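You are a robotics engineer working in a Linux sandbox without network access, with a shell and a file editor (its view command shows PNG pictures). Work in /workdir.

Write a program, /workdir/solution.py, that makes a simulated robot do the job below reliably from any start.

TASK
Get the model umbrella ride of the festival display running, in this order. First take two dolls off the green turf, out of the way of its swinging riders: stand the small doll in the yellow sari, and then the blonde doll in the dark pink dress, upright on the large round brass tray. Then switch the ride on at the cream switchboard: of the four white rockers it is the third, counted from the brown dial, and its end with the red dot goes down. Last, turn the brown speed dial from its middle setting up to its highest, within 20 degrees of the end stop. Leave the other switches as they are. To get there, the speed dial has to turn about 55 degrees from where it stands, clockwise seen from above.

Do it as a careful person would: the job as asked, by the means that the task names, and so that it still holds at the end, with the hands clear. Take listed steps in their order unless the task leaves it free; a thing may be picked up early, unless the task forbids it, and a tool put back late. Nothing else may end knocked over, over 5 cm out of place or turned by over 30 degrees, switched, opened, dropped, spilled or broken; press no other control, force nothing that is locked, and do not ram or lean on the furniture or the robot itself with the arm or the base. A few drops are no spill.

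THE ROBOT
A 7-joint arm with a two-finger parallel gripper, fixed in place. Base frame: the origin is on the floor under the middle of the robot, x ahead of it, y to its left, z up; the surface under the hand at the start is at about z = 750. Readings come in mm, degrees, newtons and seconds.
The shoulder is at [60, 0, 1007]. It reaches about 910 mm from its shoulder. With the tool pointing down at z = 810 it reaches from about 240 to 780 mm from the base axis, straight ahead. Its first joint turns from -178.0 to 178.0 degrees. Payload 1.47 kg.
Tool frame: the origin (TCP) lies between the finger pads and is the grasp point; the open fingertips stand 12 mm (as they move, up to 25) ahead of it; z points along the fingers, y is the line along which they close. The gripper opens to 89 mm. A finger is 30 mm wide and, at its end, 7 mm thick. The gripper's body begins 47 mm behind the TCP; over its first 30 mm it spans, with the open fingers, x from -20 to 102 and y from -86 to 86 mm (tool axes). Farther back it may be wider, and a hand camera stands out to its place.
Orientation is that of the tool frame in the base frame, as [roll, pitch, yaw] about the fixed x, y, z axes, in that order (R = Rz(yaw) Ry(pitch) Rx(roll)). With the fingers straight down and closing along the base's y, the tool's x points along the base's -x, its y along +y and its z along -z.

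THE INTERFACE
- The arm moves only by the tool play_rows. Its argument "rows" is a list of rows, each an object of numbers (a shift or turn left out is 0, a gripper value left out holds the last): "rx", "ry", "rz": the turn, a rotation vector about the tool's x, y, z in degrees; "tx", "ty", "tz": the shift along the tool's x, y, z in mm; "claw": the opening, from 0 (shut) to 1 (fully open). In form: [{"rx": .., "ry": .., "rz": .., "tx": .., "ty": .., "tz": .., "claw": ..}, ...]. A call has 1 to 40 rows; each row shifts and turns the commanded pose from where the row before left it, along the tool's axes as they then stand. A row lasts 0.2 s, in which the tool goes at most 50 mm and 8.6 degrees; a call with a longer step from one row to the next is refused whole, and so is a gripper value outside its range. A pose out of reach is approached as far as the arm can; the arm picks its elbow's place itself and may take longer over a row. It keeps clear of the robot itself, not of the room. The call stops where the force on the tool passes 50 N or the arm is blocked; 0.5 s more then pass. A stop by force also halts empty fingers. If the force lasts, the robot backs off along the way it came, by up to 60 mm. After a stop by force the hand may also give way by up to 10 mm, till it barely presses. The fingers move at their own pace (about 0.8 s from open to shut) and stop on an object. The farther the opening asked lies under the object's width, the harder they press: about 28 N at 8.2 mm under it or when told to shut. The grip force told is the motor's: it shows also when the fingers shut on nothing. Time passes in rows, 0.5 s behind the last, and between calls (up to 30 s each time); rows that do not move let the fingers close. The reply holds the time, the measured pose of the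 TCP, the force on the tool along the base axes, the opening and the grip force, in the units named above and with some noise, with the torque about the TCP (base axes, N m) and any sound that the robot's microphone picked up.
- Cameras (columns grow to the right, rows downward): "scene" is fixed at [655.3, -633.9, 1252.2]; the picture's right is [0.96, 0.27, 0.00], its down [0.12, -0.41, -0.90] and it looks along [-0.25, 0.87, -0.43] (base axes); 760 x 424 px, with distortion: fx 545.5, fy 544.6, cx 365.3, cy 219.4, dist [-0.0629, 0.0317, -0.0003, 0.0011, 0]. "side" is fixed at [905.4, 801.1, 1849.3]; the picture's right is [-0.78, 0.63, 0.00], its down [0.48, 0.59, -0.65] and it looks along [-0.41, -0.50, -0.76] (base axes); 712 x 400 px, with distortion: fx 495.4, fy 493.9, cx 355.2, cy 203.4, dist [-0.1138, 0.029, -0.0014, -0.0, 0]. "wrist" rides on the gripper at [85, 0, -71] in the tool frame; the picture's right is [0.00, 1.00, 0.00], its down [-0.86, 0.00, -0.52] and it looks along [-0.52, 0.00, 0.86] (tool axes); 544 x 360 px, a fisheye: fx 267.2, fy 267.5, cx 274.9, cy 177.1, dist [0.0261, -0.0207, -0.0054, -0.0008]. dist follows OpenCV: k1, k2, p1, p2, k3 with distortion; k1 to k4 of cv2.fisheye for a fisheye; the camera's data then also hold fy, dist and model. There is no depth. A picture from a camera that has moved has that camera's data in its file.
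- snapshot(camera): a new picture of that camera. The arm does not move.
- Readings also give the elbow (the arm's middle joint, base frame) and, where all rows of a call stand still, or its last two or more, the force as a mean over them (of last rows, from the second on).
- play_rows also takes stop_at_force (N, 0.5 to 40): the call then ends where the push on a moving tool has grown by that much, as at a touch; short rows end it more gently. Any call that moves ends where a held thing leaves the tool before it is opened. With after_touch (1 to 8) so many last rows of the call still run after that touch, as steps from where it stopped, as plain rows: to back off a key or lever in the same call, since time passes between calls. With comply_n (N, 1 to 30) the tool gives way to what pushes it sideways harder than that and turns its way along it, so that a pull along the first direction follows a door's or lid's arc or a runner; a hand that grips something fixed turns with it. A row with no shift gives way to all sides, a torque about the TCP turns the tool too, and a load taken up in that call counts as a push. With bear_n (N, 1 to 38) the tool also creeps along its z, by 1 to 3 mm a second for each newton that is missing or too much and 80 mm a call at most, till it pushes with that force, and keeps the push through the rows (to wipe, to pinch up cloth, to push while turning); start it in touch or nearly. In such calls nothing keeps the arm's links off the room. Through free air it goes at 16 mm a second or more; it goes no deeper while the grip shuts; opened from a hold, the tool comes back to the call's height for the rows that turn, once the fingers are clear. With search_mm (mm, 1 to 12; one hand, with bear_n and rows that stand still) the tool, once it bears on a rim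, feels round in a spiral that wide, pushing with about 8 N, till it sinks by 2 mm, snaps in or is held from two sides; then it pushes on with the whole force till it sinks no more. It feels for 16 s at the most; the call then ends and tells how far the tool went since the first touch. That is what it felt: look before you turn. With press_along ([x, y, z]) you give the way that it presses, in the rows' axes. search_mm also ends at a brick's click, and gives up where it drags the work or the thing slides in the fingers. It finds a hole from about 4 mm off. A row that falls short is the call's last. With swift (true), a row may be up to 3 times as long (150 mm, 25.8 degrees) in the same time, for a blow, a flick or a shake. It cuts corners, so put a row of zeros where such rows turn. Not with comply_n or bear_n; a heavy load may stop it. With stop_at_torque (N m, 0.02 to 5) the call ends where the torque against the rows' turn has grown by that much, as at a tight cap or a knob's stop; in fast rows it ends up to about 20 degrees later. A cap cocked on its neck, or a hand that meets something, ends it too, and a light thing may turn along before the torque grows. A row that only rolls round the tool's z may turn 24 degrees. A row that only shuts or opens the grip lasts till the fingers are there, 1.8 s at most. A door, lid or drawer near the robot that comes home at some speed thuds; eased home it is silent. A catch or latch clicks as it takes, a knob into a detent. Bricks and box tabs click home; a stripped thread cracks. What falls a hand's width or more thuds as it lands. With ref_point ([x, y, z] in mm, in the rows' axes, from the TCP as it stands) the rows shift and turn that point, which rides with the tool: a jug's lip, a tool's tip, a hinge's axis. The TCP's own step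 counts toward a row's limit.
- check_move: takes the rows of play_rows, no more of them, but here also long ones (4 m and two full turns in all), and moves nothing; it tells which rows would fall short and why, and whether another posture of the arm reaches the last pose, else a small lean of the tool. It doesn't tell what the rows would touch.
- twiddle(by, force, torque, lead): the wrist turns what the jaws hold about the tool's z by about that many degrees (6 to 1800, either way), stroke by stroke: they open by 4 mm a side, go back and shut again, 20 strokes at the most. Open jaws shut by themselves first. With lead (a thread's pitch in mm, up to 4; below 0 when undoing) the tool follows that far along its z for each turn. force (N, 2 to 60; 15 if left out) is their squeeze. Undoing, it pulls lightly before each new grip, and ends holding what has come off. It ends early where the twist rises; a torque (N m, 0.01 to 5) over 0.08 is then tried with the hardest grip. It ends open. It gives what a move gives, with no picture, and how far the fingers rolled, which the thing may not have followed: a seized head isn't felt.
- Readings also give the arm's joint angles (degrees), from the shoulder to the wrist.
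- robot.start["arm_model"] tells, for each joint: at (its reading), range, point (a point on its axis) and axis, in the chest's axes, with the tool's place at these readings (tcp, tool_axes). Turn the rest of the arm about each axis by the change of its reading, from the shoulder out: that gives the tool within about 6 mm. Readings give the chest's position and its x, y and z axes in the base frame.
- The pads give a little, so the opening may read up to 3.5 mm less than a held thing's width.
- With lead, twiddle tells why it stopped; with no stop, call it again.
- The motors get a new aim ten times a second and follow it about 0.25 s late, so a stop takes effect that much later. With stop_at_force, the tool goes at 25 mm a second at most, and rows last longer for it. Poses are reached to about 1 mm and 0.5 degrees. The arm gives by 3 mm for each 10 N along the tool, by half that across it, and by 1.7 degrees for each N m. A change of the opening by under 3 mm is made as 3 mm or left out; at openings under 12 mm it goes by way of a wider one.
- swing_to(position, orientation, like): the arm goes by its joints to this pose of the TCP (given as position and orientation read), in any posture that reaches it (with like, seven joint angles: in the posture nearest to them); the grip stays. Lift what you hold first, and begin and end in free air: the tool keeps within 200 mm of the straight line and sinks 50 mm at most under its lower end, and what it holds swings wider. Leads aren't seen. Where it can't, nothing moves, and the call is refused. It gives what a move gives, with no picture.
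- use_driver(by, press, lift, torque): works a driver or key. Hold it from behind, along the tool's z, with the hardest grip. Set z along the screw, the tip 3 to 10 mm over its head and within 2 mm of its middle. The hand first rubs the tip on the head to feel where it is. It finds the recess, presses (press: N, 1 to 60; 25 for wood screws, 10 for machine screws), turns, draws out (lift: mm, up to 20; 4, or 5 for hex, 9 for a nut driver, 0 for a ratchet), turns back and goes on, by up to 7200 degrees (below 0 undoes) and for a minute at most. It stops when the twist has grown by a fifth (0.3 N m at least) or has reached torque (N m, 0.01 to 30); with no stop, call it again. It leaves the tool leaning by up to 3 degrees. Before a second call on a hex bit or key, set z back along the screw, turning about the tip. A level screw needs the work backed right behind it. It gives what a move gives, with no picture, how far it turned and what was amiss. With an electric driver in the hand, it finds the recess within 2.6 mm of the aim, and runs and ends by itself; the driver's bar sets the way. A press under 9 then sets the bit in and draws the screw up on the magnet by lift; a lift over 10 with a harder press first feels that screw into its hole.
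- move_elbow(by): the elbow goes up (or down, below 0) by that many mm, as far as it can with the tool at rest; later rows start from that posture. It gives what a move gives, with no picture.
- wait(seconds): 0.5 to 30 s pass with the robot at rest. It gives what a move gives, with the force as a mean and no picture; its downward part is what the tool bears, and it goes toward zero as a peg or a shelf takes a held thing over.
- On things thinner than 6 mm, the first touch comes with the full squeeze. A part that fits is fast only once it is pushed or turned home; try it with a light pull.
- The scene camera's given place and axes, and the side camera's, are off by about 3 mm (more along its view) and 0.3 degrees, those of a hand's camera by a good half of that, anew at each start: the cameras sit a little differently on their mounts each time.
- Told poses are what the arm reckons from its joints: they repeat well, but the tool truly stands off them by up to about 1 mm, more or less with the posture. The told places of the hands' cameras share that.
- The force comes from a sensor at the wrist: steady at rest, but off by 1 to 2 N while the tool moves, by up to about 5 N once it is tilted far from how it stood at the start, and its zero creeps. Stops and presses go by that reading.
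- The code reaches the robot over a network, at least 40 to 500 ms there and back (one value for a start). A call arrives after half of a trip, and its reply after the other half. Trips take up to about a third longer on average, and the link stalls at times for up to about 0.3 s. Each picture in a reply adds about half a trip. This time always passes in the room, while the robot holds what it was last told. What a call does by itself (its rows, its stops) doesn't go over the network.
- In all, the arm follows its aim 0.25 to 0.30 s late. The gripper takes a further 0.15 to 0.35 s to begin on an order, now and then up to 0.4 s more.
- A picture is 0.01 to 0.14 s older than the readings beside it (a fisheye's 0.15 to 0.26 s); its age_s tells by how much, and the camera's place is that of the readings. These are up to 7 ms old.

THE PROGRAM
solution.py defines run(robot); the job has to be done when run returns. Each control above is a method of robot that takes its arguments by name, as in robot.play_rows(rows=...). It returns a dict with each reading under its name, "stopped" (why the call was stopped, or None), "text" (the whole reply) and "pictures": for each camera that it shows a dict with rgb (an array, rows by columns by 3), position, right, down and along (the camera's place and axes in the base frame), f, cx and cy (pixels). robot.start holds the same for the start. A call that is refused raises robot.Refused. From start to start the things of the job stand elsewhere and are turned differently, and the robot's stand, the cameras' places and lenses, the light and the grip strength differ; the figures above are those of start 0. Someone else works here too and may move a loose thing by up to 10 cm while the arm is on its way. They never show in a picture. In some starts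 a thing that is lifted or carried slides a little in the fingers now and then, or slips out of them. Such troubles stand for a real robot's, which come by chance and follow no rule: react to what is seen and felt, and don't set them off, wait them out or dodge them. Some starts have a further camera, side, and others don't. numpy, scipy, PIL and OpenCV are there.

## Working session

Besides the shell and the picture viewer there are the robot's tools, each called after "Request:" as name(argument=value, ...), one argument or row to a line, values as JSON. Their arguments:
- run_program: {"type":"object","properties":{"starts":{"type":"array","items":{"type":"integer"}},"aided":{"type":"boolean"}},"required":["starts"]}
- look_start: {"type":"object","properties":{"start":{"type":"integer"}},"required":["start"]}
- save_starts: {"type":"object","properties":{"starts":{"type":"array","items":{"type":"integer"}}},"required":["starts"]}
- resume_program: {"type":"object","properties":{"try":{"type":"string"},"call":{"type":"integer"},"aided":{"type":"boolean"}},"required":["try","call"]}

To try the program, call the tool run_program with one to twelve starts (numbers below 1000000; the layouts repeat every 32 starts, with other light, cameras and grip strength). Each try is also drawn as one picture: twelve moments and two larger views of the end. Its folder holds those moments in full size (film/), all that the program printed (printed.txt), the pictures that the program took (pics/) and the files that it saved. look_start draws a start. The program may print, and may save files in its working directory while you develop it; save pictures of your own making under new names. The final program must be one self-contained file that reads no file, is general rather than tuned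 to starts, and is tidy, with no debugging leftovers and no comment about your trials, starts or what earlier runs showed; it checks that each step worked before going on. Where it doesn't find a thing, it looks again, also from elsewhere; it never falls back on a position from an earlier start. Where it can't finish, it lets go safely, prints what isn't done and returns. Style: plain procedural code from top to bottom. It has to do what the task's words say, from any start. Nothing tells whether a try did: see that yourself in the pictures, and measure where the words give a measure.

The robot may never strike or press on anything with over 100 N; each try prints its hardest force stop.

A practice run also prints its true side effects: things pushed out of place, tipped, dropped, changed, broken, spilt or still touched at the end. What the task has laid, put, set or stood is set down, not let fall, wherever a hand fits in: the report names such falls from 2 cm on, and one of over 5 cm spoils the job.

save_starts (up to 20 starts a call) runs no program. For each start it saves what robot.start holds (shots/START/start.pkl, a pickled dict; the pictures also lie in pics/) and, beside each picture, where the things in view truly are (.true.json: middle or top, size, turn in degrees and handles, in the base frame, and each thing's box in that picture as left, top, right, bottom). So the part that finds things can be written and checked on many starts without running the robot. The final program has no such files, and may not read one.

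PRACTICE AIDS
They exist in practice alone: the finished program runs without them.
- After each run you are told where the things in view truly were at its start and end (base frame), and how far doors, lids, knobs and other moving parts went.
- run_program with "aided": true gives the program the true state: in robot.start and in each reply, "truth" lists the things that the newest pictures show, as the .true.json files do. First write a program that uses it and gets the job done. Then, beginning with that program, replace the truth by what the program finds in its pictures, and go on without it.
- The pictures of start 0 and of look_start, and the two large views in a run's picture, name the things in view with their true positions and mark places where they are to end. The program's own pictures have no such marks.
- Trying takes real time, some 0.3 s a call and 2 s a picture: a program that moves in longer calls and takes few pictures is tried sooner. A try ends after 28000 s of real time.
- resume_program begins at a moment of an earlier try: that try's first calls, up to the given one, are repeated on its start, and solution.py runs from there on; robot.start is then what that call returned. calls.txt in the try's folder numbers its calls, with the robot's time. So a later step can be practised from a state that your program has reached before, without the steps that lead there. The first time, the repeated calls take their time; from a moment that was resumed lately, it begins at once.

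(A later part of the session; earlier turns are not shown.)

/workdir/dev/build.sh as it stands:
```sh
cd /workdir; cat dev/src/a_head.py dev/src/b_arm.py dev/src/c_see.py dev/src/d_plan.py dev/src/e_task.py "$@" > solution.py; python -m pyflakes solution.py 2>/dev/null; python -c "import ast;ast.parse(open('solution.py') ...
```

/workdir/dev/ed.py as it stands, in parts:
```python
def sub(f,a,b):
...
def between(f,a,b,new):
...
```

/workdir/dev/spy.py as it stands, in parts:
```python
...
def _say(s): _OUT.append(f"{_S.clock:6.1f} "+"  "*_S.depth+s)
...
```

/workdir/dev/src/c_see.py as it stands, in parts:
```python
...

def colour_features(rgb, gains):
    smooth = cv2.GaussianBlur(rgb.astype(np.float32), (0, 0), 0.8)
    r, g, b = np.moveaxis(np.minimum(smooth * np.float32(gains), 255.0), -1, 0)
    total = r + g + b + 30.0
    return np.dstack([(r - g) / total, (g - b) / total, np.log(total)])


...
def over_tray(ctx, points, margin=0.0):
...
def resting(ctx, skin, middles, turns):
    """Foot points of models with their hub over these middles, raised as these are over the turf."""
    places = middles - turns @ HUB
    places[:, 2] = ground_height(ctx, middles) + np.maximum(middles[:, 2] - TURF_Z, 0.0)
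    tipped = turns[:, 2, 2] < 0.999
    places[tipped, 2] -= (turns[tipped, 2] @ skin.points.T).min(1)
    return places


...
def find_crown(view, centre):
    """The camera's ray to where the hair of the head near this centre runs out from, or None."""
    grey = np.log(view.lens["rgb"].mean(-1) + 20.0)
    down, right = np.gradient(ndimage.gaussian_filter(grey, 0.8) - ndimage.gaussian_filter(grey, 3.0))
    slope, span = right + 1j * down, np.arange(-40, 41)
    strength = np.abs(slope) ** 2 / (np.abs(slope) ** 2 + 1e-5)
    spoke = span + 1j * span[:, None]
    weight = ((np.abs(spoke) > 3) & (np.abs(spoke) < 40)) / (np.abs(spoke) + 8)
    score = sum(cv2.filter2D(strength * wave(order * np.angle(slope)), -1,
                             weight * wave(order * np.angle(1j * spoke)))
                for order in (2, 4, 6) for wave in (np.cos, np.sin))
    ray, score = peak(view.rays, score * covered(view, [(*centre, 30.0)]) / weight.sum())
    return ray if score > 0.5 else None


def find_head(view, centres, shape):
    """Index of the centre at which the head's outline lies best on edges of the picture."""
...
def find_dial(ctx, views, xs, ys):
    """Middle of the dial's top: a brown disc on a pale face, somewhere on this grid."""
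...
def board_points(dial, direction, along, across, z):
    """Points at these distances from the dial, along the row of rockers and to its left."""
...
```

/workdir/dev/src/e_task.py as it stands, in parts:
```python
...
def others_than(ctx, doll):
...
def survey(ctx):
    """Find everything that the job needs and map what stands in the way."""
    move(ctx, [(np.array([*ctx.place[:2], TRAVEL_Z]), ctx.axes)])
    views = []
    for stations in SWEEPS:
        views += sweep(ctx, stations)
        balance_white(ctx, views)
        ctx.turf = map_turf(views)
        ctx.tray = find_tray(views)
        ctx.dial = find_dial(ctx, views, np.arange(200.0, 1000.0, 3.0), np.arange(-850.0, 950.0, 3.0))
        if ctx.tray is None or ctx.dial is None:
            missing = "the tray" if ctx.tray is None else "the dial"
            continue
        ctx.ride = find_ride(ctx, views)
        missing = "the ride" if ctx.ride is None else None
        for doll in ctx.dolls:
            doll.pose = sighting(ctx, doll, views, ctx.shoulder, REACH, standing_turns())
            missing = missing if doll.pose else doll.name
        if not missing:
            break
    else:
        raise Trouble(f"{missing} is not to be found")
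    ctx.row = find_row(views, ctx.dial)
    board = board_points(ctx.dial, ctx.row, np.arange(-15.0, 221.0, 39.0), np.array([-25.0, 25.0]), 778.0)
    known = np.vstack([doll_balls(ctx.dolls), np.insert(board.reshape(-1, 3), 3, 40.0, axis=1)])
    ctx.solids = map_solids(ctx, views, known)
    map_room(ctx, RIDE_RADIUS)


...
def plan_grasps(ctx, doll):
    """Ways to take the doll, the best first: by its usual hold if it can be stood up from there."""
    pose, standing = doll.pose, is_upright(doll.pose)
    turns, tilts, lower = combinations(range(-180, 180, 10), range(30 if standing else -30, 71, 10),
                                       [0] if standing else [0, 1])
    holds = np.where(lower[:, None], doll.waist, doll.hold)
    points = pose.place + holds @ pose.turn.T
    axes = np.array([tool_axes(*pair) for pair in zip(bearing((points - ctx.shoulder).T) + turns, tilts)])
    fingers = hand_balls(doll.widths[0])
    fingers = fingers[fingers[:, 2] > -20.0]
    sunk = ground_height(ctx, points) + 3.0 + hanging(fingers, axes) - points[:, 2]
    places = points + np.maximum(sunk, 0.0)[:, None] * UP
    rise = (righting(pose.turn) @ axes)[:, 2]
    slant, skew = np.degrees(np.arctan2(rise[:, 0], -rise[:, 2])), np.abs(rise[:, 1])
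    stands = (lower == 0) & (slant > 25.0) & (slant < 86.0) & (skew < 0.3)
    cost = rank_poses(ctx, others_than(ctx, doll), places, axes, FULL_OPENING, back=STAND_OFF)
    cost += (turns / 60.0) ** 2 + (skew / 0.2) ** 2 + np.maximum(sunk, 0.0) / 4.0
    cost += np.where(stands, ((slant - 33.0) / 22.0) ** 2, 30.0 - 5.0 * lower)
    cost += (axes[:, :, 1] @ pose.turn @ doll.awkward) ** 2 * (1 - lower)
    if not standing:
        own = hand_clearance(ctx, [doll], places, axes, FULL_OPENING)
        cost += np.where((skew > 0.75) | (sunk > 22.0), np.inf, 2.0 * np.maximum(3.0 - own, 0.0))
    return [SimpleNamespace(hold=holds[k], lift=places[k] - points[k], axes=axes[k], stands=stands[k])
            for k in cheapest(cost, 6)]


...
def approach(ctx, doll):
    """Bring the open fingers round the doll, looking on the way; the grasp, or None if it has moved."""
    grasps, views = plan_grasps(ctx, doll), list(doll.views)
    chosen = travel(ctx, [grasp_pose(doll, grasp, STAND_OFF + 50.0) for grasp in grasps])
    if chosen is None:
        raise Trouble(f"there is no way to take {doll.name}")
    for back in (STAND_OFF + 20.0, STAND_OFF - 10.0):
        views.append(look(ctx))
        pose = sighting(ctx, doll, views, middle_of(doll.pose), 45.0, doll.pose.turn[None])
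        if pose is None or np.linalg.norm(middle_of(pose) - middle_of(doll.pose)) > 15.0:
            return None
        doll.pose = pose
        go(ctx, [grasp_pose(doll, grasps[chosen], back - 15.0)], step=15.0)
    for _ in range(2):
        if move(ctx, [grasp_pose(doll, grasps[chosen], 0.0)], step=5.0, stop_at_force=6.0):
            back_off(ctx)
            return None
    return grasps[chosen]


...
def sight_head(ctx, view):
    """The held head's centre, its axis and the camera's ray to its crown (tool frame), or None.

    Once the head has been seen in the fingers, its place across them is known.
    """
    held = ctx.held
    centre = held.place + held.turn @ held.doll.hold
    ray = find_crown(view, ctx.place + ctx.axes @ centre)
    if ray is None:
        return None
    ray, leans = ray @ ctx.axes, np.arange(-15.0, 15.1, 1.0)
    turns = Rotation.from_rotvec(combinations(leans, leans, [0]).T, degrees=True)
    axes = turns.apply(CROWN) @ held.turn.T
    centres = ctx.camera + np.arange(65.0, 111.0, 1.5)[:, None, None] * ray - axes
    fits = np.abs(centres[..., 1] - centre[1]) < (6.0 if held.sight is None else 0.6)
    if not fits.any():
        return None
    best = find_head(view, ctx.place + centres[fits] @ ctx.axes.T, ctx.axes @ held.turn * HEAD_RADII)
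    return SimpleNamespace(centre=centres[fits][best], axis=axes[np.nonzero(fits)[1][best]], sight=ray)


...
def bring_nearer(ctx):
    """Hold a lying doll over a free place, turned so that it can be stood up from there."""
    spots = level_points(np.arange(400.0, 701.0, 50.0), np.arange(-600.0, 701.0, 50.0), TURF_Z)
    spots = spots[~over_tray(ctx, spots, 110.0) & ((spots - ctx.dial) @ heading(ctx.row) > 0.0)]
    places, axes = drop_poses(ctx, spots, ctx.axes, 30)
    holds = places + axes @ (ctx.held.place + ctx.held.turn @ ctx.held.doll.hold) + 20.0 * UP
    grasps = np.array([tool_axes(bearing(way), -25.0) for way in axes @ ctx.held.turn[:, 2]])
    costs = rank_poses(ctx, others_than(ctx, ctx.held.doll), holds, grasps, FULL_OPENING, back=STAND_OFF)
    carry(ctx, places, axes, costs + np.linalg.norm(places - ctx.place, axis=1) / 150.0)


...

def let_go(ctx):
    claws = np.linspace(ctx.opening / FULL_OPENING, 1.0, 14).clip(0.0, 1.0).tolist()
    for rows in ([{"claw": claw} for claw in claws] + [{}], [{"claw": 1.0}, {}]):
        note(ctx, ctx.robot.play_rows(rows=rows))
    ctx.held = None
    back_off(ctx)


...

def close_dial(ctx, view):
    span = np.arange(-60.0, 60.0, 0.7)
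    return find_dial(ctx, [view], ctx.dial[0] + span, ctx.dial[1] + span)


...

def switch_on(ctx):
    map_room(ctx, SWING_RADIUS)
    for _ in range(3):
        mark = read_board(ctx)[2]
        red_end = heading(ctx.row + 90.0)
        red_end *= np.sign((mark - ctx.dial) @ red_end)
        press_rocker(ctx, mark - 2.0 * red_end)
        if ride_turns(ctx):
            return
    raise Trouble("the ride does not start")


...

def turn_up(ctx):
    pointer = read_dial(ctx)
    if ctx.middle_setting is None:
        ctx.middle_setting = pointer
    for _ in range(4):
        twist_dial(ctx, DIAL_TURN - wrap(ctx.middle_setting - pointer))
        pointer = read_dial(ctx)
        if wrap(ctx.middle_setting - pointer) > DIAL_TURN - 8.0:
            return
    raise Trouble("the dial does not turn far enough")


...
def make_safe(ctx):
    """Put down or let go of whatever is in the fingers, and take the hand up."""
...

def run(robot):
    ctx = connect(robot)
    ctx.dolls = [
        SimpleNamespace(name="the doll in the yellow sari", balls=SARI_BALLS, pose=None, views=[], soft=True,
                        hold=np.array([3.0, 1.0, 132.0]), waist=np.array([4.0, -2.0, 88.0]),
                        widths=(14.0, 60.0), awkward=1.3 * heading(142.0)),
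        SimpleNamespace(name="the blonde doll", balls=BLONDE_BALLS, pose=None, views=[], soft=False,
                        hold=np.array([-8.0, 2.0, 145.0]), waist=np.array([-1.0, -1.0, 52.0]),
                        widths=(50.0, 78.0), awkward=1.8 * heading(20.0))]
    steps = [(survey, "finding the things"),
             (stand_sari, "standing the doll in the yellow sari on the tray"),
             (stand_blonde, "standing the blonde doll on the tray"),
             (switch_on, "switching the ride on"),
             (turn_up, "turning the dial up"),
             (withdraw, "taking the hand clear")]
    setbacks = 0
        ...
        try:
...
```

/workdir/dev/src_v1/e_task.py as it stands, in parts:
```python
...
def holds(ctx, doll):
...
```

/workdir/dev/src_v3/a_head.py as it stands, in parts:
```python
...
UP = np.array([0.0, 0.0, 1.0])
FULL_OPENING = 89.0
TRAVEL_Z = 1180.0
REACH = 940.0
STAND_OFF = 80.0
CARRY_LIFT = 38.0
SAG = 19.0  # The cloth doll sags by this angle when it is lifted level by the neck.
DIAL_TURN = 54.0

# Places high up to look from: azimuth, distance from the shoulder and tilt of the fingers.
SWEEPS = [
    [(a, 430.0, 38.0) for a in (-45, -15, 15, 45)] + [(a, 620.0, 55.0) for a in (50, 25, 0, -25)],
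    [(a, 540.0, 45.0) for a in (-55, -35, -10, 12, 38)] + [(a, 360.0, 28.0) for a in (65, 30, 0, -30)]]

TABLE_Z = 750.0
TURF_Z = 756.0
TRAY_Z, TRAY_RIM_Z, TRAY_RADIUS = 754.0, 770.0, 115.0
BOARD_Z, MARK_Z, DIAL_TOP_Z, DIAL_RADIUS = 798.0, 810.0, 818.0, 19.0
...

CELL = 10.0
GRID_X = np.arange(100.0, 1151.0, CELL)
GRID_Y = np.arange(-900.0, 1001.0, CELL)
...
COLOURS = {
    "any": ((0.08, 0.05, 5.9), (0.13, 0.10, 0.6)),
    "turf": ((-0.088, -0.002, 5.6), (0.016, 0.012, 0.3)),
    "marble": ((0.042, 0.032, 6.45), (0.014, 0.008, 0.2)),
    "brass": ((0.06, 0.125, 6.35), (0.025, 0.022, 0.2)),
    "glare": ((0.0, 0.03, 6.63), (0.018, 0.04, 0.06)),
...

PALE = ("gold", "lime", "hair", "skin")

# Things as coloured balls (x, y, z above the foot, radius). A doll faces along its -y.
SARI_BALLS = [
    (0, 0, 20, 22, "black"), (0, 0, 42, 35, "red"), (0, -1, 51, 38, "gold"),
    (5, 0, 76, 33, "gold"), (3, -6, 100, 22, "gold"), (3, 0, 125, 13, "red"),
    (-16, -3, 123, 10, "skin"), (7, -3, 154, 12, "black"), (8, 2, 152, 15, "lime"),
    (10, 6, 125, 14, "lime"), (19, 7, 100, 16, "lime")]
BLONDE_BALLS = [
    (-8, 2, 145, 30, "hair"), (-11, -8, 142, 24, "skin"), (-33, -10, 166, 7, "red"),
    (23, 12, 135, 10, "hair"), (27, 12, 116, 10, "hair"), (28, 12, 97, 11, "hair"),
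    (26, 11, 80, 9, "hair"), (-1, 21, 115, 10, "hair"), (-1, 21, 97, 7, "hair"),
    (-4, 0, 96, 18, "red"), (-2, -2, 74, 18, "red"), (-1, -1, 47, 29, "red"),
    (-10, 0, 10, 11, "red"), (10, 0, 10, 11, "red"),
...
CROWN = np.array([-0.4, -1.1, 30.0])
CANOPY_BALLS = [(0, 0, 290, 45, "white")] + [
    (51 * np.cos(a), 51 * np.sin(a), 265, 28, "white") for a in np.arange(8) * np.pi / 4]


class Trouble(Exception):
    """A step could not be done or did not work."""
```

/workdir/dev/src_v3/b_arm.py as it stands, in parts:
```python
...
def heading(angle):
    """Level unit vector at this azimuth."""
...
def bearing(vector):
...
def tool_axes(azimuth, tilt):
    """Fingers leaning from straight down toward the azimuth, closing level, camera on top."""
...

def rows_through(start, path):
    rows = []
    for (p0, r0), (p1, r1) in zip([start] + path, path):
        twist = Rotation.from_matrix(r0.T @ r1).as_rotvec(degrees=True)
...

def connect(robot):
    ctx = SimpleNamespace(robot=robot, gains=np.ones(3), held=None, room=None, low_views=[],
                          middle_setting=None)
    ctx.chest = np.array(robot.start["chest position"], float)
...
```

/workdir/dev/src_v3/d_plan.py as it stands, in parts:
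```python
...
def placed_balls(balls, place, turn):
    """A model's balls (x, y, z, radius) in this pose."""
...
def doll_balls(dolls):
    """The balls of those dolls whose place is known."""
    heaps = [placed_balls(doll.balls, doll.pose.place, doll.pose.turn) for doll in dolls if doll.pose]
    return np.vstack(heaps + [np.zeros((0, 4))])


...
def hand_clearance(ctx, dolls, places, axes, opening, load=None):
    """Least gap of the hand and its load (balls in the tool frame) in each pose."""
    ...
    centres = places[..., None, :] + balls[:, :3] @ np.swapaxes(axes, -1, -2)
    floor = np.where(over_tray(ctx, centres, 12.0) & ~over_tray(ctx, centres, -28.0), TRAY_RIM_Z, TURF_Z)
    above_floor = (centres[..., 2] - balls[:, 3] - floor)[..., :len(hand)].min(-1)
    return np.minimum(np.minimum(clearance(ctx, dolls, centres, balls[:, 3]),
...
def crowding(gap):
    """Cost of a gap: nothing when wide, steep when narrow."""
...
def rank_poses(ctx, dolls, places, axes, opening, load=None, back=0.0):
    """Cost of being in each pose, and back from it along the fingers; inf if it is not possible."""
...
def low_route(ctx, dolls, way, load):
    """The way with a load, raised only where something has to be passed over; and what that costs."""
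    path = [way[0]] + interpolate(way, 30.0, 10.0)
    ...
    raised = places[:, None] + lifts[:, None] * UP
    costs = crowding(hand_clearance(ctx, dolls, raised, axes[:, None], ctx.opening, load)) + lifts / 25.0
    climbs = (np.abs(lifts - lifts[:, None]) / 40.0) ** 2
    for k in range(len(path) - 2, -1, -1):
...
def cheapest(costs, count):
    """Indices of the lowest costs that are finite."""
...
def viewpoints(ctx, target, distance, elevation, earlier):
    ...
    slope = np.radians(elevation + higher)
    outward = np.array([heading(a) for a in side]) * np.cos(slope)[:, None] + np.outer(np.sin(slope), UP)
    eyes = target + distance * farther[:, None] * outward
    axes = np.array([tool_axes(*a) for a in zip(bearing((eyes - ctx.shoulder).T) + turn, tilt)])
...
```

```bash
cd /workdir/dev && cp -r src src_v4 && cat > e12.py <<'E'
from ed import *
sub('a_head.py','''    [(a, 430.0, 38.0) for a in (-45, -15, 15, 45)] + [(a, 620.0, 55.0) for a in (50, 25, 0, -25)],
    [(a, 540.0, 45.0) for a in (-55, -35, -10, 12, 38)] + [(a, 360.0, 28.0) for a in (65, 30, 0, -30)]]''',
'''    [(a, 430.0, 38.0) for a in (-45, -15, 15, 45)]
    + [(a, 620.0, 55.0) for a in (50, 25, 0, -25)],
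    [(a, 540.0, 45.0) for a in (-55, -35, -10, 12, 38)]
    + [(a, 360.0, 28.0) for a in (65, 30, 0, -30)]]''')
sub('a_head.py','''    """A step could not be done or did not work."""
''','''    """A step could not be done or did not work."""


''')
sub('a_head.py','''FULL_OPENING = 89.0
TRAVEL_Z = 1180.0
REACH = 940.0
STAND_OFF = 80.0
CARRY_LIFT = 38.0
SAG = 19.0  # The cloth doll sags by this angle when it is lifted level by the neck.
DIAL_TURN = 54.0
''','''FULL_OPENING = 89.0
TRAVEL_Z = 1180.0  # At this height the hand is above the whole display.
REACH = 940.0  # Things are sought up to this level distance from the shoulder.
STAND_OFF = 80.0  # The fingers come to a doll, and leave it, straight over this length.
CARRY_LIFT = 38.0  # A doll is carried with her feet this far off the ground.
SAG = 19.0  # The cloth doll sags by this angle when she is lifted level by the neck.
DIAL_TURN = 54.0
''')
sub('a_head.py','''TABLE_Z = 750.0
''','''# Heights and sizes of the things.
TABLE_Z = 750.0
''')
sub('a_head.py','''CELL = 10.0
''','''# The grid on which the turf and the obstacles are mapped.
CELL = 10.0
''')
sub('a_head.py','''}

PALE = ("gold", "lime", "hair", "skin")
''','''}
PALE = ("gold", "lime", "hair", "skin")  # These can be mistaken for glare or brass.
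''')
between('a_head.py','HUB = ','\n\nclass Trouble','''CANOPY_BALLS = [(0, 0, 290, 45, "white")] + [
    (51 * np.cos(a), 51 * np.sin(a), 265, 28, "white") for a in np.arange(8) * np.pi / 4]
HUB = np.array([0.0, 0.0, 75.0])  # The middle of a model, about which it is turned.
HEAD_RADII = np.array([32.0, 29.0, 30.0])  # The blonde doll's head,
CROWN = np.array([-0.4, -1.1, 30.0])  # and the spot on it where her hair runs out from.
''')
sub('b_arm.py','''def rows_through(start, path):
''','''def rows_through(start, path):
    """The rows that lead from the start pose through the path's poses."""
''')
sub('b_arm.py','''def connect(robot):
''','''def connect(robot):
    """The record of all that is known about the robot and the room, handed to every step."""
''')
sub('c_see.py','''def colour_features(rgb, gains):
''','''def colour_features(rgb, gains):
    """The picture in the three measures that COLOURS uses."""
''')
sub('c_see.py','''"""Foot points of models with their hub over these middles, raised as these are over the turf."""''',
 '''"""Foot points of models with their hub over these middles, as far off the ground as these."""''')
sub('c_see.py','''    down, right = np.gradient(ndimage.gaussian_filter(grey, 0.8) - ndimage.gaussian_filter(grey, 3.0))
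''','''    strands = ndimage.gaussian_filter(grey, 0.8) - ndimage.gaussian_filter(grey, 3.0)
    down, right = np.gradient(strands)
''')
sub('d_plan.py','''    heaps = [placed_balls(doll.balls, doll.pose.place, doll.pose.turn) for doll in dolls if doll.pose]
''','''    heaps = [placed_balls(doll.balls, doll.pose.place, doll.pose.turn)
             for doll in dolls if doll.pose]
''')
sub('d_plan.py','''    floor = np.where(over_tray(ctx, centres, 12.0) & ~over_tray(ctx, centres, -28.0), TRAY_RIM_Z, TURF_Z)
''','''    over_rim = over_tray(ctx, centres, 12.0) & ~over_tray(ctx, centres, -28.0)
    floor = np.where(over_rim, TRAY_RIM_Z, TURF_Z)
''')
sub('d_plan.py','''"""The way with a load, raised only where something has to be passed over; and what that costs."""''',
 '''"""The way with a load, raised only where something has to be passed over, and its cost."""''')
sub('d_plan.py','''    costs = crowding(hand_clearance(ctx, dolls, raised, axes[:, None], ctx.opening, load)) + lifts / 25.0
''','''    gaps = hand_clearance(ctx, dolls, raised, axes[:, None], ctx.opening, load)
    costs = crowding(gaps) + lifts / 25.0
''')
sub('d_plan.py','''    outward = np.array([heading(a) for a in side]) * np.cos(slope)[:, None] + np.outer(np.sin(slope), UP)
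''','''    level = np.array([heading(a) for a in side])
    outward = level * np.cos(slope)[:, None] + np.outer(np.sin(slope), UP)
''')
sub('e_task.py','''        ctx.dial = find_dial(ctx, views, np.arange(200.0, 1000.0, 3.0), np.arange(-850.0, 950.0, 3.0))
''','''        ctx.dial = find_dial(ctx, views, np.arange(200.0, 1000.0, 3.0),
                             np.arange(-850.0, 950.0, 3.0))
''')
sub('e_task.py','''    board = board_points(ctx.dial, ctx.row, np.arange(-15.0, 221.0, 39.0), np.array([-25.0, 25.0]), 778.0)
''','''    board = board_points(ctx.dial, ctx.row, np.arange(-15.0, 221.0, 39.0),
                         np.array([-25.0, 25.0]), BOARD_Z - 20.0)
''')
sub('e_task.py','''    axes = np.array([tool_axes(*pair) for pair in zip(bearing((points - ctx.shoulder).T) + turns, tilts)])
''','''    azimuths = bearing((points - ctx.shoulder).T) + turns
    axes = np.array([tool_axes(*pair) for pair in zip(azimuths, tilts)])
''')
sub('e_task.py','''    return [SimpleNamespace(hold=holds[k], lift=places[k] - points[k], axes=axes[k], stands=stands[k])
            for k in cheapest(cost, 6)]''','''    return [SimpleNamespace(hold=holds[k], lift=places[k] - points[k], axes=axes[k],
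                            stands=stands[k]) for k in cheapest(cost, 6)]''')
sub('e_task.py','''"""Bring the open fingers round the doll, looking on the way; the grasp, or None if it has moved."""''',
 '''"""Bring the open fingers round the doll, looking on the way; the grasp, or None if it moved."""''')
sub('e_task.py','''    best = find_head(view, ctx.place + centres[fits] @ ctx.axes.T, ctx.axes @ held.turn * HEAD_RADII)
    return SimpleNamespace(centre=centres[fits][best], axis=axes[np.nonzero(fits)[1][best]], sight=ray)
''','''    centres, axes = centres[fits], axes[np.nonzero(fits)[1]]
    best = find_head(view, ctx.place + centres @ ctx.axes.T, ctx.axes @ held.turn * HEAD_RADII)
    return SimpleNamespace(centre=centres[best], axis=axes[best], sight=ray)
''')
sub('e_task.py','''    costs = rank_poses(ctx, others_than(ctx, ctx.held.doll), holds, grasps, FULL_OPENING, back=STAND_OFF)
''','''    others = others_than(ctx, ctx.held.doll)
    costs = rank_poses(ctx, others, holds, grasps, FULL_OPENING, back=STAND_OFF)
''')
sub('e_task.py','''def let_go(ctx):
''','''def let_go(ctx):
    """Open the fingers slowly and draw them back."""
''')
sub('e_task.py','''def close_dial(ctx, view):
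''','''def close_dial(ctx, view):
    """The dial's place in a close view, or None."""
''')
sub('e_task.py','''def switch_on(ctx):
''','''def switch_on(ctx):
    """Press the red end of the third rocker from the dial, till the ride is seen to turn."""
''')
sub('e_task.py','''def turn_up(ctx):
''','''def turn_up(ctx):
    """Turn the dial clockwise till its pointer is seen to stand near the end stop."""
''')
i=open('/workdir/dev/src/e_task.py').read(); k=i.index('def run(robot):')
open('/workdir/dev/src/e_task.py','w').write(i[:k]+'''def make_dolls():
    """The two dolls in the order of the job.

    Each is stood up by its hold, or else shifted by its waist. Its hold lies between the two
    widths, and the fingers had better not close along the awkward direction.
    """
    sari = SimpleNamespace(
        name="the doll in the yellow sari", balls=SARI_BALLS, pose=None, views=[], soft=True,
        hold=np.array([3.0, 1.0, 132.0]), waist=np.array([4.0, -2.0, 88.0]),
        widths=(14.0, 60.0), awkward=1.3 * heading(142.0))
    blonde = SimpleNamespace(
        name="the blonde doll", balls=BLONDE_BALLS, pose=None, views=[], soft=False,
        hold=np.array([-8.0, 2.0, 145.0]), waist=np.array([-1.0, -1.0, 52.0]),
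        widths=(50.0, 78.0), awkward=1.8 * heading(20.0))
    return [sari, blonde]


def run(robot):
    """Do the steps in their order; a step that fails is begun again, a few times in all."""
    ctx = connect(robot)
    ctx.dolls = make_dolls()
    steps = [(survey, "finding the things"),
             (stand_sari, "standing the doll in the yellow sari on the tray"),
             (stand_blonde, "standing the blonde doll on the tray"),
             (switch_on, "switching the ride on"),
             (turn_up, "turning the dial up"),
             (withdraw, "taking the hand clear")]
    setbacks = 0
    while steps and setbacks < 4:
        step, name = steps[0]
        try:
            step(ctx)
            steps.pop(0)
        except (Trouble, robot.Refused) as trouble:
            print(f"While {name}: {trouble}.")
            setbacks += 1
            make_safe(ctx)
    if steps:
        print("Not done: " + "; ".join(name for _, name in steps) + ".")
    else:
        print("The job is done.")
''')
E
python e12.py && cat > lint.py <<'E'
import ast,builtins,re
s=open('/workdir/solution.py').read(); t=ast.parse(s)
top=set(dir(builtins))
for n in t.body:
    if isinstance(n,(ast.FunctionDef,ast.ClassDef)): top.add(n.name)
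    elif isinstance(n,(ast.Import,ast.ImportFrom)): top|={a.asname or a.name for a in n.names}
    else: top|={x.id for x in ast.walk(n) if isinstance(x,ast.Name) and isinstance(x.ctx,ast.Store)}
for nm in top-set(dir(builtins)):
    if len(re.findall(r'\b'+nm+r'\b',s))<2: print('unused',nm)
for n in t.body:
    if isinstance(n,ast.FunctionDef):
        st={x.id for x in ast.walk(n) if isinstance(x,ast.Name) and isinstance(x.ctx,ast.Store)}|{a.arg for a in ast.walk(n) if isinstance(a,ast.arg)}|{h.name for h in ast.walk(n) if isinstance(h,ast.ExceptHandler)}
        ld={x.id for x in ast.walk(n) if isinstance(x,ast.Name) and isinstance(x.ctx,ast.Load)}
        if ld-st-top: print(n.name,'undefined',ld-st-top)
        if st-ld-{'_',None}: print(n.name,'unused',st-ld-{'_'})
for i,l in enumerate(s.split('\n')):
    if len(l)>101 or l!=l.rstrip(): print('line',i+1,len(l))
print('lint done',len(s.split('\n')))
E
sed -i 's/python -m pyflakes solution.py 2>\/dev\/null; //' build.sh; sh build.sh; python lint.py; sed -n 1,82p ../solution.py
```

```text
lint done 1631
"""Clear two dolls onto the brass tray, switch the umbrella ride on and turn it up.

Lengths are in mm and angles in degrees, in the robot's base frame. Everything is
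found with the wrist camera, by comparing its pictures with simple coloured models.
"""
from types import SimpleNamespace

import cv2
import numpy as np
from scipy import ndimage
from scipy.spatial.transform import Rotation

UP = np.array([0.0, 0.0, 1.0])
FULL_OPENING = 89.0
TRAVEL_Z = 1180.0  # At this height the hand is above the whole display.
REACH = 940.0  # Things are sought up to this level distance from the shoulder.
STAND_OFF = 80.0  # The fingers come to a doll, and leave it, straight over this length.
CARRY_LIFT = 38.0  # A doll is carried with her feet this far off the ground.
SAG = 19.0  # The cloth doll sags by this angle when she is lifted level by the neck.
DIAL_TURN = 54.0

# Places high up to look from: azimuth, distance from the shoulder and tilt of the fingers.
SWEEPS = [
    [(a, 430.0, 38.0) for a in (-45, -15, 15, 45)]
    + [(a, 620.0, 55.0) for a in (50, 25, 0, -25)],
    [(a, 540.0, 45.0) for a in (-55, -35, -10, 12, 38)]
    + [(a, 360.0, 28.0) for a in (65, 30, 0, -30)]]

# Heights and sizes of the things.
TABLE_Z = 750.0
TURF_Z = 756.0
TRAY_Z, TRAY_RIM_Z, TRAY_RADIUS = 754.0, 770.0, 115.0
BOARD_Z, MARK_Z, DIAL_TOP_Z, DIAL_RADIUS = 798.0, 810.0, 818.0, 19.0
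RIDE_RADIUS, SWING_RADIUS = 97.0, 140.0

# The grid on which the turf and the obstacles are mapped.
CELL = 10.0
GRID_X = np.arange(100.0, 1151.0, CELL)
GRID_Y = np.arange(-900.0, 1001.0, CELL)
GRID_Z = np.arange(760.0, 1251.0, CELL)
GRID_CORNER = np.array([GRID_X[0], GRID_Y[0], GRID_Z[0]])

# Mean and spread of (red - green) / sum, (green - blue) / sum and log(sum).
COLOURS = {
    "any": ((0.08, 0.05, 5.9), (0.13, 0.10, 0.6)),
    "turf": ((-0.088, -0.002, 5.6), (0.016, 0.012, 0.3)),
    "marble": ((0.042, 0.032, 6.45), (0.014, 0.008, 0.2)),
    "brass": ((0.06, 0.125, 6.35), (0.025, 0.022, 0.2)),
    "glare": ((0.0, 0.03, 6.63), (0.018, 0.04, 0.06)),
    "white": ((0.018, -0.008, 6.55), (0.02, 0.018, 0.15)),
    "gold": ((0.082, 0.17, 6.0), (0.031, 0.037, 0.33)),
    "lime": ((0.029, 0.179, 6.1), (0.018, 0.024, 0.33)),
    "black": ((0.05, 0.05, 5.2), (0.05, 0.055, 0.5)),
    "red": ((0.324, -0.05, 5.7), (0.12, 0.044, 0.32)),
    "hair": ((0.045, 0.097, 6.34), (0.026, 0.024, 0.25)),
    "skin": ((0.04, 0.015, 6.3), (0.045, 0.03, 0.32)),
}
PALE = ("gold", "lime", "hair", "skin")  # These can be mistaken for glare or brass.

# Things as coloured balls (x, y, z above the foot, radius). A doll faces along its -y.
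SARI_BALLS = [
    (0, 0, 20, 22, "black"), (0, 0, 42, 35, "red"), (0, -1, 51, 38, "gold"),
    (5, 0, 76, 33, "gold"), (3, -6, 100, 22, "gold"), (3, 0, 125, 13, "red"),
    (-16, -3, 123, 10, "skin"), (7, -3, 154, 12, "black"), (8, 2, 152, 15, "lime"),
    (10, 6, 125, 14, "lime"), (19, 7, 100, 16, "lime")]
BLONDE_BALLS = [
    (-8, 2, 145, 30, "hair"), (-11, -8, 142, 24, "skin"), (-33, -10, 166, 7, "red"),
    (23, 12, 135, 10, "hair"), (27, 12, 116, 10, "hair"), (28, 12, 97, 11, "hair"),
    (26, 11, 80, 9, "hair"), (-1, 21, 115, 10, "hair"), (-1, 21, 97, 7, "hair"),
    (-4, 0, 96, 18, "red"), (-2, -2, 74, 18, "red"), (-1, -1, 47, 29, "red"),
    (-10, 0, 10, 11, "red"), (10, 0, 10, 11, "red"),
    (-31, -15, 98, 8, "skin"), (-38, -30, 94, 7, "skin"), (-42, -44, 90, 7, "skin")]
CANOPY_BALLS = [(0, 0, 290, 45, "white")] + [
    (51 * np.cos(a), 51 * np.sin(a), 265, 28, "white") for a in np.arange(8) * np.pi / 4]
HUB = np.array([0.0, 0.0, 75.0])  # The middle of a model, about which it is turned.
HEAD_RADII = np.array([32.0, 29.0, 30.0])  # The blonde doll's head,
CROWN = np.array([-0.4, -1.1, 30.0])  # and the spot on it where her hair runs out from.


class Trouble(Exception):
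    """A step could not be done or did not work."""
```

```bash
cd /workdir && cat > dev/shift.py <<'E'

# ---- development test: wrong beliefs
_la=look_across; _bt=bring_to_tray; _done=set()
def _off(ctx,k):
    g=np.random.default_rng(int(abs(ctx.robot.start['position'][0])*10+abs(ctx.shoulder[2])*10+ctx.tray[1]%1000)+k); return g.uniform(55,100)*heading(g.uniform(0,360))
def look_across(ctx,doll):
    _la(ctx,doll)
    if doll.name not in _done:
        _done.add(doll.name); o=_off(ctx,len(_done)); doll.pose.place=doll.pose.place+o; _say(f"BELIEF {doll.name} off by {o.round()}")
def bring_to_tray(ctx):
    k='tray'+ctx.held.doll.name
    if k not in _done:
        _done.add(k); o=_off(ctx,len(_done)); o[0]*=0.4
        for d in ctx.dolls:
            if d is not ctx.held.doll and over_tray(ctx,d.pose.place): d.pose.place=d.pose.place+o
        ctx.tray=ctx.tray+o; _say(f"BELIEF tray off by {o.round()}")
    _bt(ctx)
E
sh dev/build.sh dev/spy.py dev/shift.py
```

```text
(no output)
```

Request:
run_program(
  starts=[320,322,325,328],
  aided=true,
)

```text
start 320: the program ran to its end; ended at 430 s after 224 calls; force stops 0; side effects: none; picture: runs/025_start320/film.png
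truly, at the start (base frame, mm): yellow sari doll middle [690.0, 357.0, 841.0], turned -89.0 degrees; large brass tray middle [329.0, 372.0, 760.0], turned -178.0 degrees; blonde doll middle [664.0, 60.0, 842.0], turned 87.0 degrees; umbrella switch middle [574.0, 18.0, 802.0], turned to -0.0 degrees (shut 0.0, open 24.0); speed dial middle [575.0, -143.0, 813.0], turned to 60.0 degrees (shut 0.0, open 120.0); small potted plant middle [541.0, 237.0, 825.0], turned -90.0 degrees; swing switch middle [574.0, 65.0, 802.0], turned to -0.0 degrees (shut 0.0, open 24.0); blonde doll's left arm middle [668.0, 82.0, 841.0], turned to 6.0 degrees (shut 0.0, open 130.0)
truly, at the end (base frame, mm): yellow sari doll middle [304.0, 409.0, 839.0], turned -12.0 degrees; large brass tray middle [329.0, 372.0, 760.0], turned -178.0 degrees; blonde doll middle [384.0, 334.0, 840.0], turned 52.0 degrees; umbrella switch middle [576.0, 18.0, 802.0], turned to 24.0 degrees (shut 0.0, open 24.0); speed dial middle [575.0, -143.0, 813.0], turned to 113.8 degrees (shut 0.0, open 120.0); lights switch middle [576.0, -76.0, 802.0], turned to 24.0 degrees (shut 0.0, open 24.0); carousel switch middle [574.0, -29.0, 802.0], turned to -0.0 degrees (shut 0.0, open 24.0); swing switch middle [574.0, 65.0, 802.0], turned to -0.0 degrees (shut 0.0, open 24.0)
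truly, parts that move: umbrella switch turns from 0 (shut) to 24 (open) degrees: -0 at the start, -0 to 24 on the way, 24 at the end; speed dial turns from 0 (shut) to 120 (open) degrees: 60 at the start, 59.9 to 114 on the way, 113.8 at the end; swing switch turns from 0 (shut) to 24 (open) degrees: -0 at the start, -0 to -0 on the way, -0 at the end; blonde doll's left arm turns from 0 (shut) to 130 (open) degrees: 6 at the start, 6 to 6 on the way, 6 at the end; lights switch turns from 0 (shut) to 24 (open) degrees: 24 at the start, 24 to 24 on the way, 24 at the end; carousel switch turns from 0 (shut) to 24 (open) degrees: -0 at the start, -0 to -0 on the way, -0 at the end; blonde doll's right arm turns from 0 (shut) to 130 (open) degrees: 62 at the start, 61.8 to 62 on the way, 61.8 at the end; umbrella ride canopy turns from 0 (shut) to 360 (open) degrees: -0 at the start, -0 to 2782 on the way, 2782 at the end
The job is done.

start 322: the program ran to its end; ended at 382 s after 228 calls; force stops 0; side effects: none; picture: runs/025_start322/film.png
truly, at the start (base frame, mm): yellow sari doll middle [622.0, 311.0, 841.0], turned -40.0 degrees; large brass tray middle [302.0, -194.0, 760.0], turned -93.0 degrees; blonde doll middle [883.0, -121.0, 842.0], turned -26.0 degrees; umbrella switch middle [574.0, -332.0, 802.0], turned to -0.0 degrees (shut 0.0, open 24.0); speed dial middle [575.0, -493.0, 813.0], turned to 60.0 degrees (shut 0.0, open 120.0); small potted plant middle [573.0, -52.0, 825.0], turned -90.0 degrees
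truly, at the end (base frame, mm): yellow sari doll middle [278.0, -244.0, 839.0], turned -44.0 degrees; large brass tray middle [302.0, -194.0, 760.0], turned -93.0 degrees; blonde doll middle [324.0, -146.0, 840.0], turned -177.0 degrees; umbrella switch middle [575.0, -332.0, 802.0], turned to 24.0 degrees (shut 0.0, open 24.0); speed dial middle [575.0, -493.0, 813.0], turned to 114.5 degrees (shut 0.0, open 120.0); blonde doll's right arm middle [356.0, -126.0, 849.0], turned to 61.8 degrees (shut 0.0, open 130.0); blonde doll's left arm middle [302.0, -144.0, 839.0], turned to 6.0 degrees (shut 0.0, open 130.0); swing switch middle [574.0, -285.0, 802.0], turned to -0.0 degrees (shut 0.0, open 24.0); carousel switch middle [574.0, -379.0, 802.0], turned to -0.0 degrees (shut 0.0, open 24.0); lights switch middle [575.0, -426.0, 802.0], turned to 24.0 degrees (shut 0.0, open 24.0)
truly, parts that move: umbrella switch turns from 0 (shut) to 24 (open) degrees: -0 at the start, -0 to 24 on the way, 24 at the end; speed dial turns from 0 (shut) to 120 (open) degrees: 60 at the start, 60 to 114.5 on the way, 114.5 at the end; swing switch turns from 0 (shut) to 24 (open) degrees: -0 at the start, -0 to -0 on the way, -0 at the end; carousel switch turns from 0 (shut) to 24 (open) degrees: -0 at the start, -0 to -0 on the way, -0 at the end; lights switch turns from 0 (shut) to 24 (open) degrees: 24 at the start, 24 to 24 on the way, 24 at the end; canopy tassel turns from -60 (shut) to 60 (open) degrees: 0 at the start, 0 to 0 on the way, 0 at the end; umbrella ride canopy turns from 0 (shut) to 360 (open) degrees: -0 at the start, -0 to 3959.4 on the way, 3959.4 at the end; rose-frocked doll rider turns from -70 (shut) to 70 (open) degrees: -0 at the start, -0 to 3.2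 on the way, 3.2 at the end
The job is done.

start 325: the program ran to its end; ended at 375 s after 223 calls; force stops 2, the hardest at 50 N; side effects: none; picture: runs/025_start325/film.png
truly, at the start (base frame, mm): yellow sari doll middle [559.0, 419.0, 841.0], turned 75.0 degrees; large brass tray middle [312.0, 386.0, 760.0], turned 154.0 degrees; blonde doll middle [864.0, 61.0, 842.0], turned 170.0 degrees; umbrella switch middle [574.0, 18.0, 802.0], turned to -0.0 degrees (shut 0.0, open 24.0); speed dial middle [575.0, -143.0, 813.0], turned to 60.0 degrees (shut 0.0, open 120.0); swing switch middle [574.0, 65.0, 802.0], turned to -0.0 degrees (shut 0.0, open 24.0); carousel switch middle [574.0, -29.0, 802.0], turned to -0.0 degrees (shut 0.0, open 24.0); lights switch middle [576.0, -76.0, 802.0], turned to 24.0 degrees (shut 0.0, open 24.0); small potted plant middle [658.0, 236.0, 825.0], turned -90.0 degrees
truly, at the end (base frame, mm): yellow sari doll middle [287.0, 420.0, 839.0], turned 48.0 degrees; large brass tray middle [312.0, 386.0, 760.0], turned 154.0 degrees; blonde doll middle [351.0, 336.0, 840.0], turned -55.0 degrees; umbrella switch middle [576.0, 18.0, 802.0], turned to 24.0 degrees (shut 0.0, open 24.0); speed dial middle [575.0, -143.0, 813.0], turned to 114.0 degrees (shut 0.0, open 120.0); lights switch middle [576.0, -76.0, 802.0], turned to 24.0 degrees (shut 0.0, open 24.0); carousel switch middle [574.0, -29.0, 802.0], turned to -0.0 degrees (shut 0.0, open 24.0); swing switch middle [574.0, 65.0, 802.0], turned to -0.0 degrees (shut 0.0, open 24.0)
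truly, parts that move: umbrella switch turns from 0 (shut) to 24 (open) degrees: -0 at the start, -0 to 24 on the way, 24 at the end; speed dial turns from 0 (shut) to 120 (open) degrees: 60 at the start, 59.9 to 114 on the way, 114 at the end; swing switch turns from 0 (shut) to 24 (open) degrees: -0 at the start, -0 to -0 on the way, -0 at the end; carousel switch turns from 0 (shut) to 24 (open) degrees: -0 at the start, -0 to -0 on the way, -0 at the end; lights switch turns from 0 (shut) to 24 (open) degrees: 24 at the start, 24 to 24 on the way, 24 at the end; spray bottle trigger turns from 0 (shut) to 20 (open) degrees: -0 at the start, -0 to -0 on the way, -0 at the end; umbrella ride canopy turns from 0 (shut) to 360 (open) degrees: -0 at the start, -0 to 1952.5 on the way, 1952.5 at the end; blue-frocked doll rider turns from -70 (shut) to 70 (open) degrees: -0 at the start, -0 to 8.6 on the way, 3.2 at the end
The job is done.

start 328: the program ran to its end; ended at 387 s after 256 calls; force stops 0; side effects: none; picture: runs/025_start328/film.png
truly, at the start (base frame, mm): yellow sari doll middle [731.0, 301.0, 841.0], turned 54.0 degrees; large brass tray middle [315.0, -129.0, 760.0], turned -144.0 degrees; blonde doll middle [786.0, -168.0, 842.0], turned -31.0 degrees; umbrella switch middle [574.0, -332.0, 802.0], turned to -0.0 degrees (shut 0.0, open 24.0); speed dial middle [575.0, -493.0, 813.0], turned to 60.0 degrees (shut 0.0, open 120.0); swing switch middle [574.0, -285.0, 802.0], turned to -0.0 degrees (shut 0.0, open 24.0); carousel switch middle [574.0, -379.0, 802.0], turned to -0.0 degrees (shut 0.0, open 24.0); lights switch middle [575.0, -426.0, 802.0], turned to 24.0 degrees (shut 0.0, open 24.0); small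 potted plant middle [573.0, 26.0, 825.0], turned -90.0 degrees; blonde doll's right arm middle [749.0, -166.0, 851.0], turned to 62.0 degrees (shut 0.0, open 130.0)
truly, at the end (base frame, mm): yellow sari doll middle [297.0, -168.0, 839.0], turned -137.0 degrees; large brass tray middle [315.0, -129.0, 760.0], turned -144.0 degrees; blonde doll middle [342.0, -90.0, 840.0], turned 85.0 degrees; umbrella switch middle [575.0, -332.0, 802.0], turned to 24.0 degrees (shut 0.0, open 24.0); speed dial middle [575.0, -493.0, 813.0], turned to 114.4 degrees (shut 0.0, open 120.0); blonde doll's right arm middle [357.0, -124.0, 849.0], turned to 61.9 degrees (shut 0.0, open 130.0); blonde doll's left arm middle [347.0, -69.0, 839.0], turned to 6.0 degrees (shut 0.0, open 130.0); swing switch middle [574.0, -285.0, 802.0], turned to -0.0 degrees (shut 0.0, open 24.0); carousel switch middle [574.0, -379.0, 802.0], turned to -0.0 degrees (shut 0.0, open 24.0); lights switch middle [575.0, -426.0, 802.0], turned to 24.0 degrees (shut 0.0, open 24.0)
truly, parts that move: umbrella switch turns from 0 (shut) to 24 (open) degrees: -0 at the start, -0 to 24 on the way, 24 at the end; speed dial turns from 0 (shut) to 120 (open) degrees: 60 at the start, 60 to 114.4 on the way, 114.4 at the end; swing switch turns from 0 (shut) to 24 (open) degrees: -0 at the start, -0 to -0 on the way, -0 at the end; carousel switch turns from 0 (shut) to 24 (open) degrees: -0 at the start, -0 to -0 on the way, -0 at the end; lights switch turns from 0 (shut) to 24 (open) degrees: 24 at the start, 24 to 24 on the way, 24 at the end; blonde doll's right arm turns from 0 (shut) to 130 (open) degrees: 62 at the start, 61.9 to 62 on the way, 61.9 at the end; canopy tassel turns from -60 (shut) to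 60 (open) degrees: 0 at the start, 0 to 0 on the way, 0 at the end; umbrella ride canopy turns from 0 (shut) to 360 (open) degrees: -0 at the start, -0 to 2352.4 on the way, 2352.4 at the end
The job is done.
```

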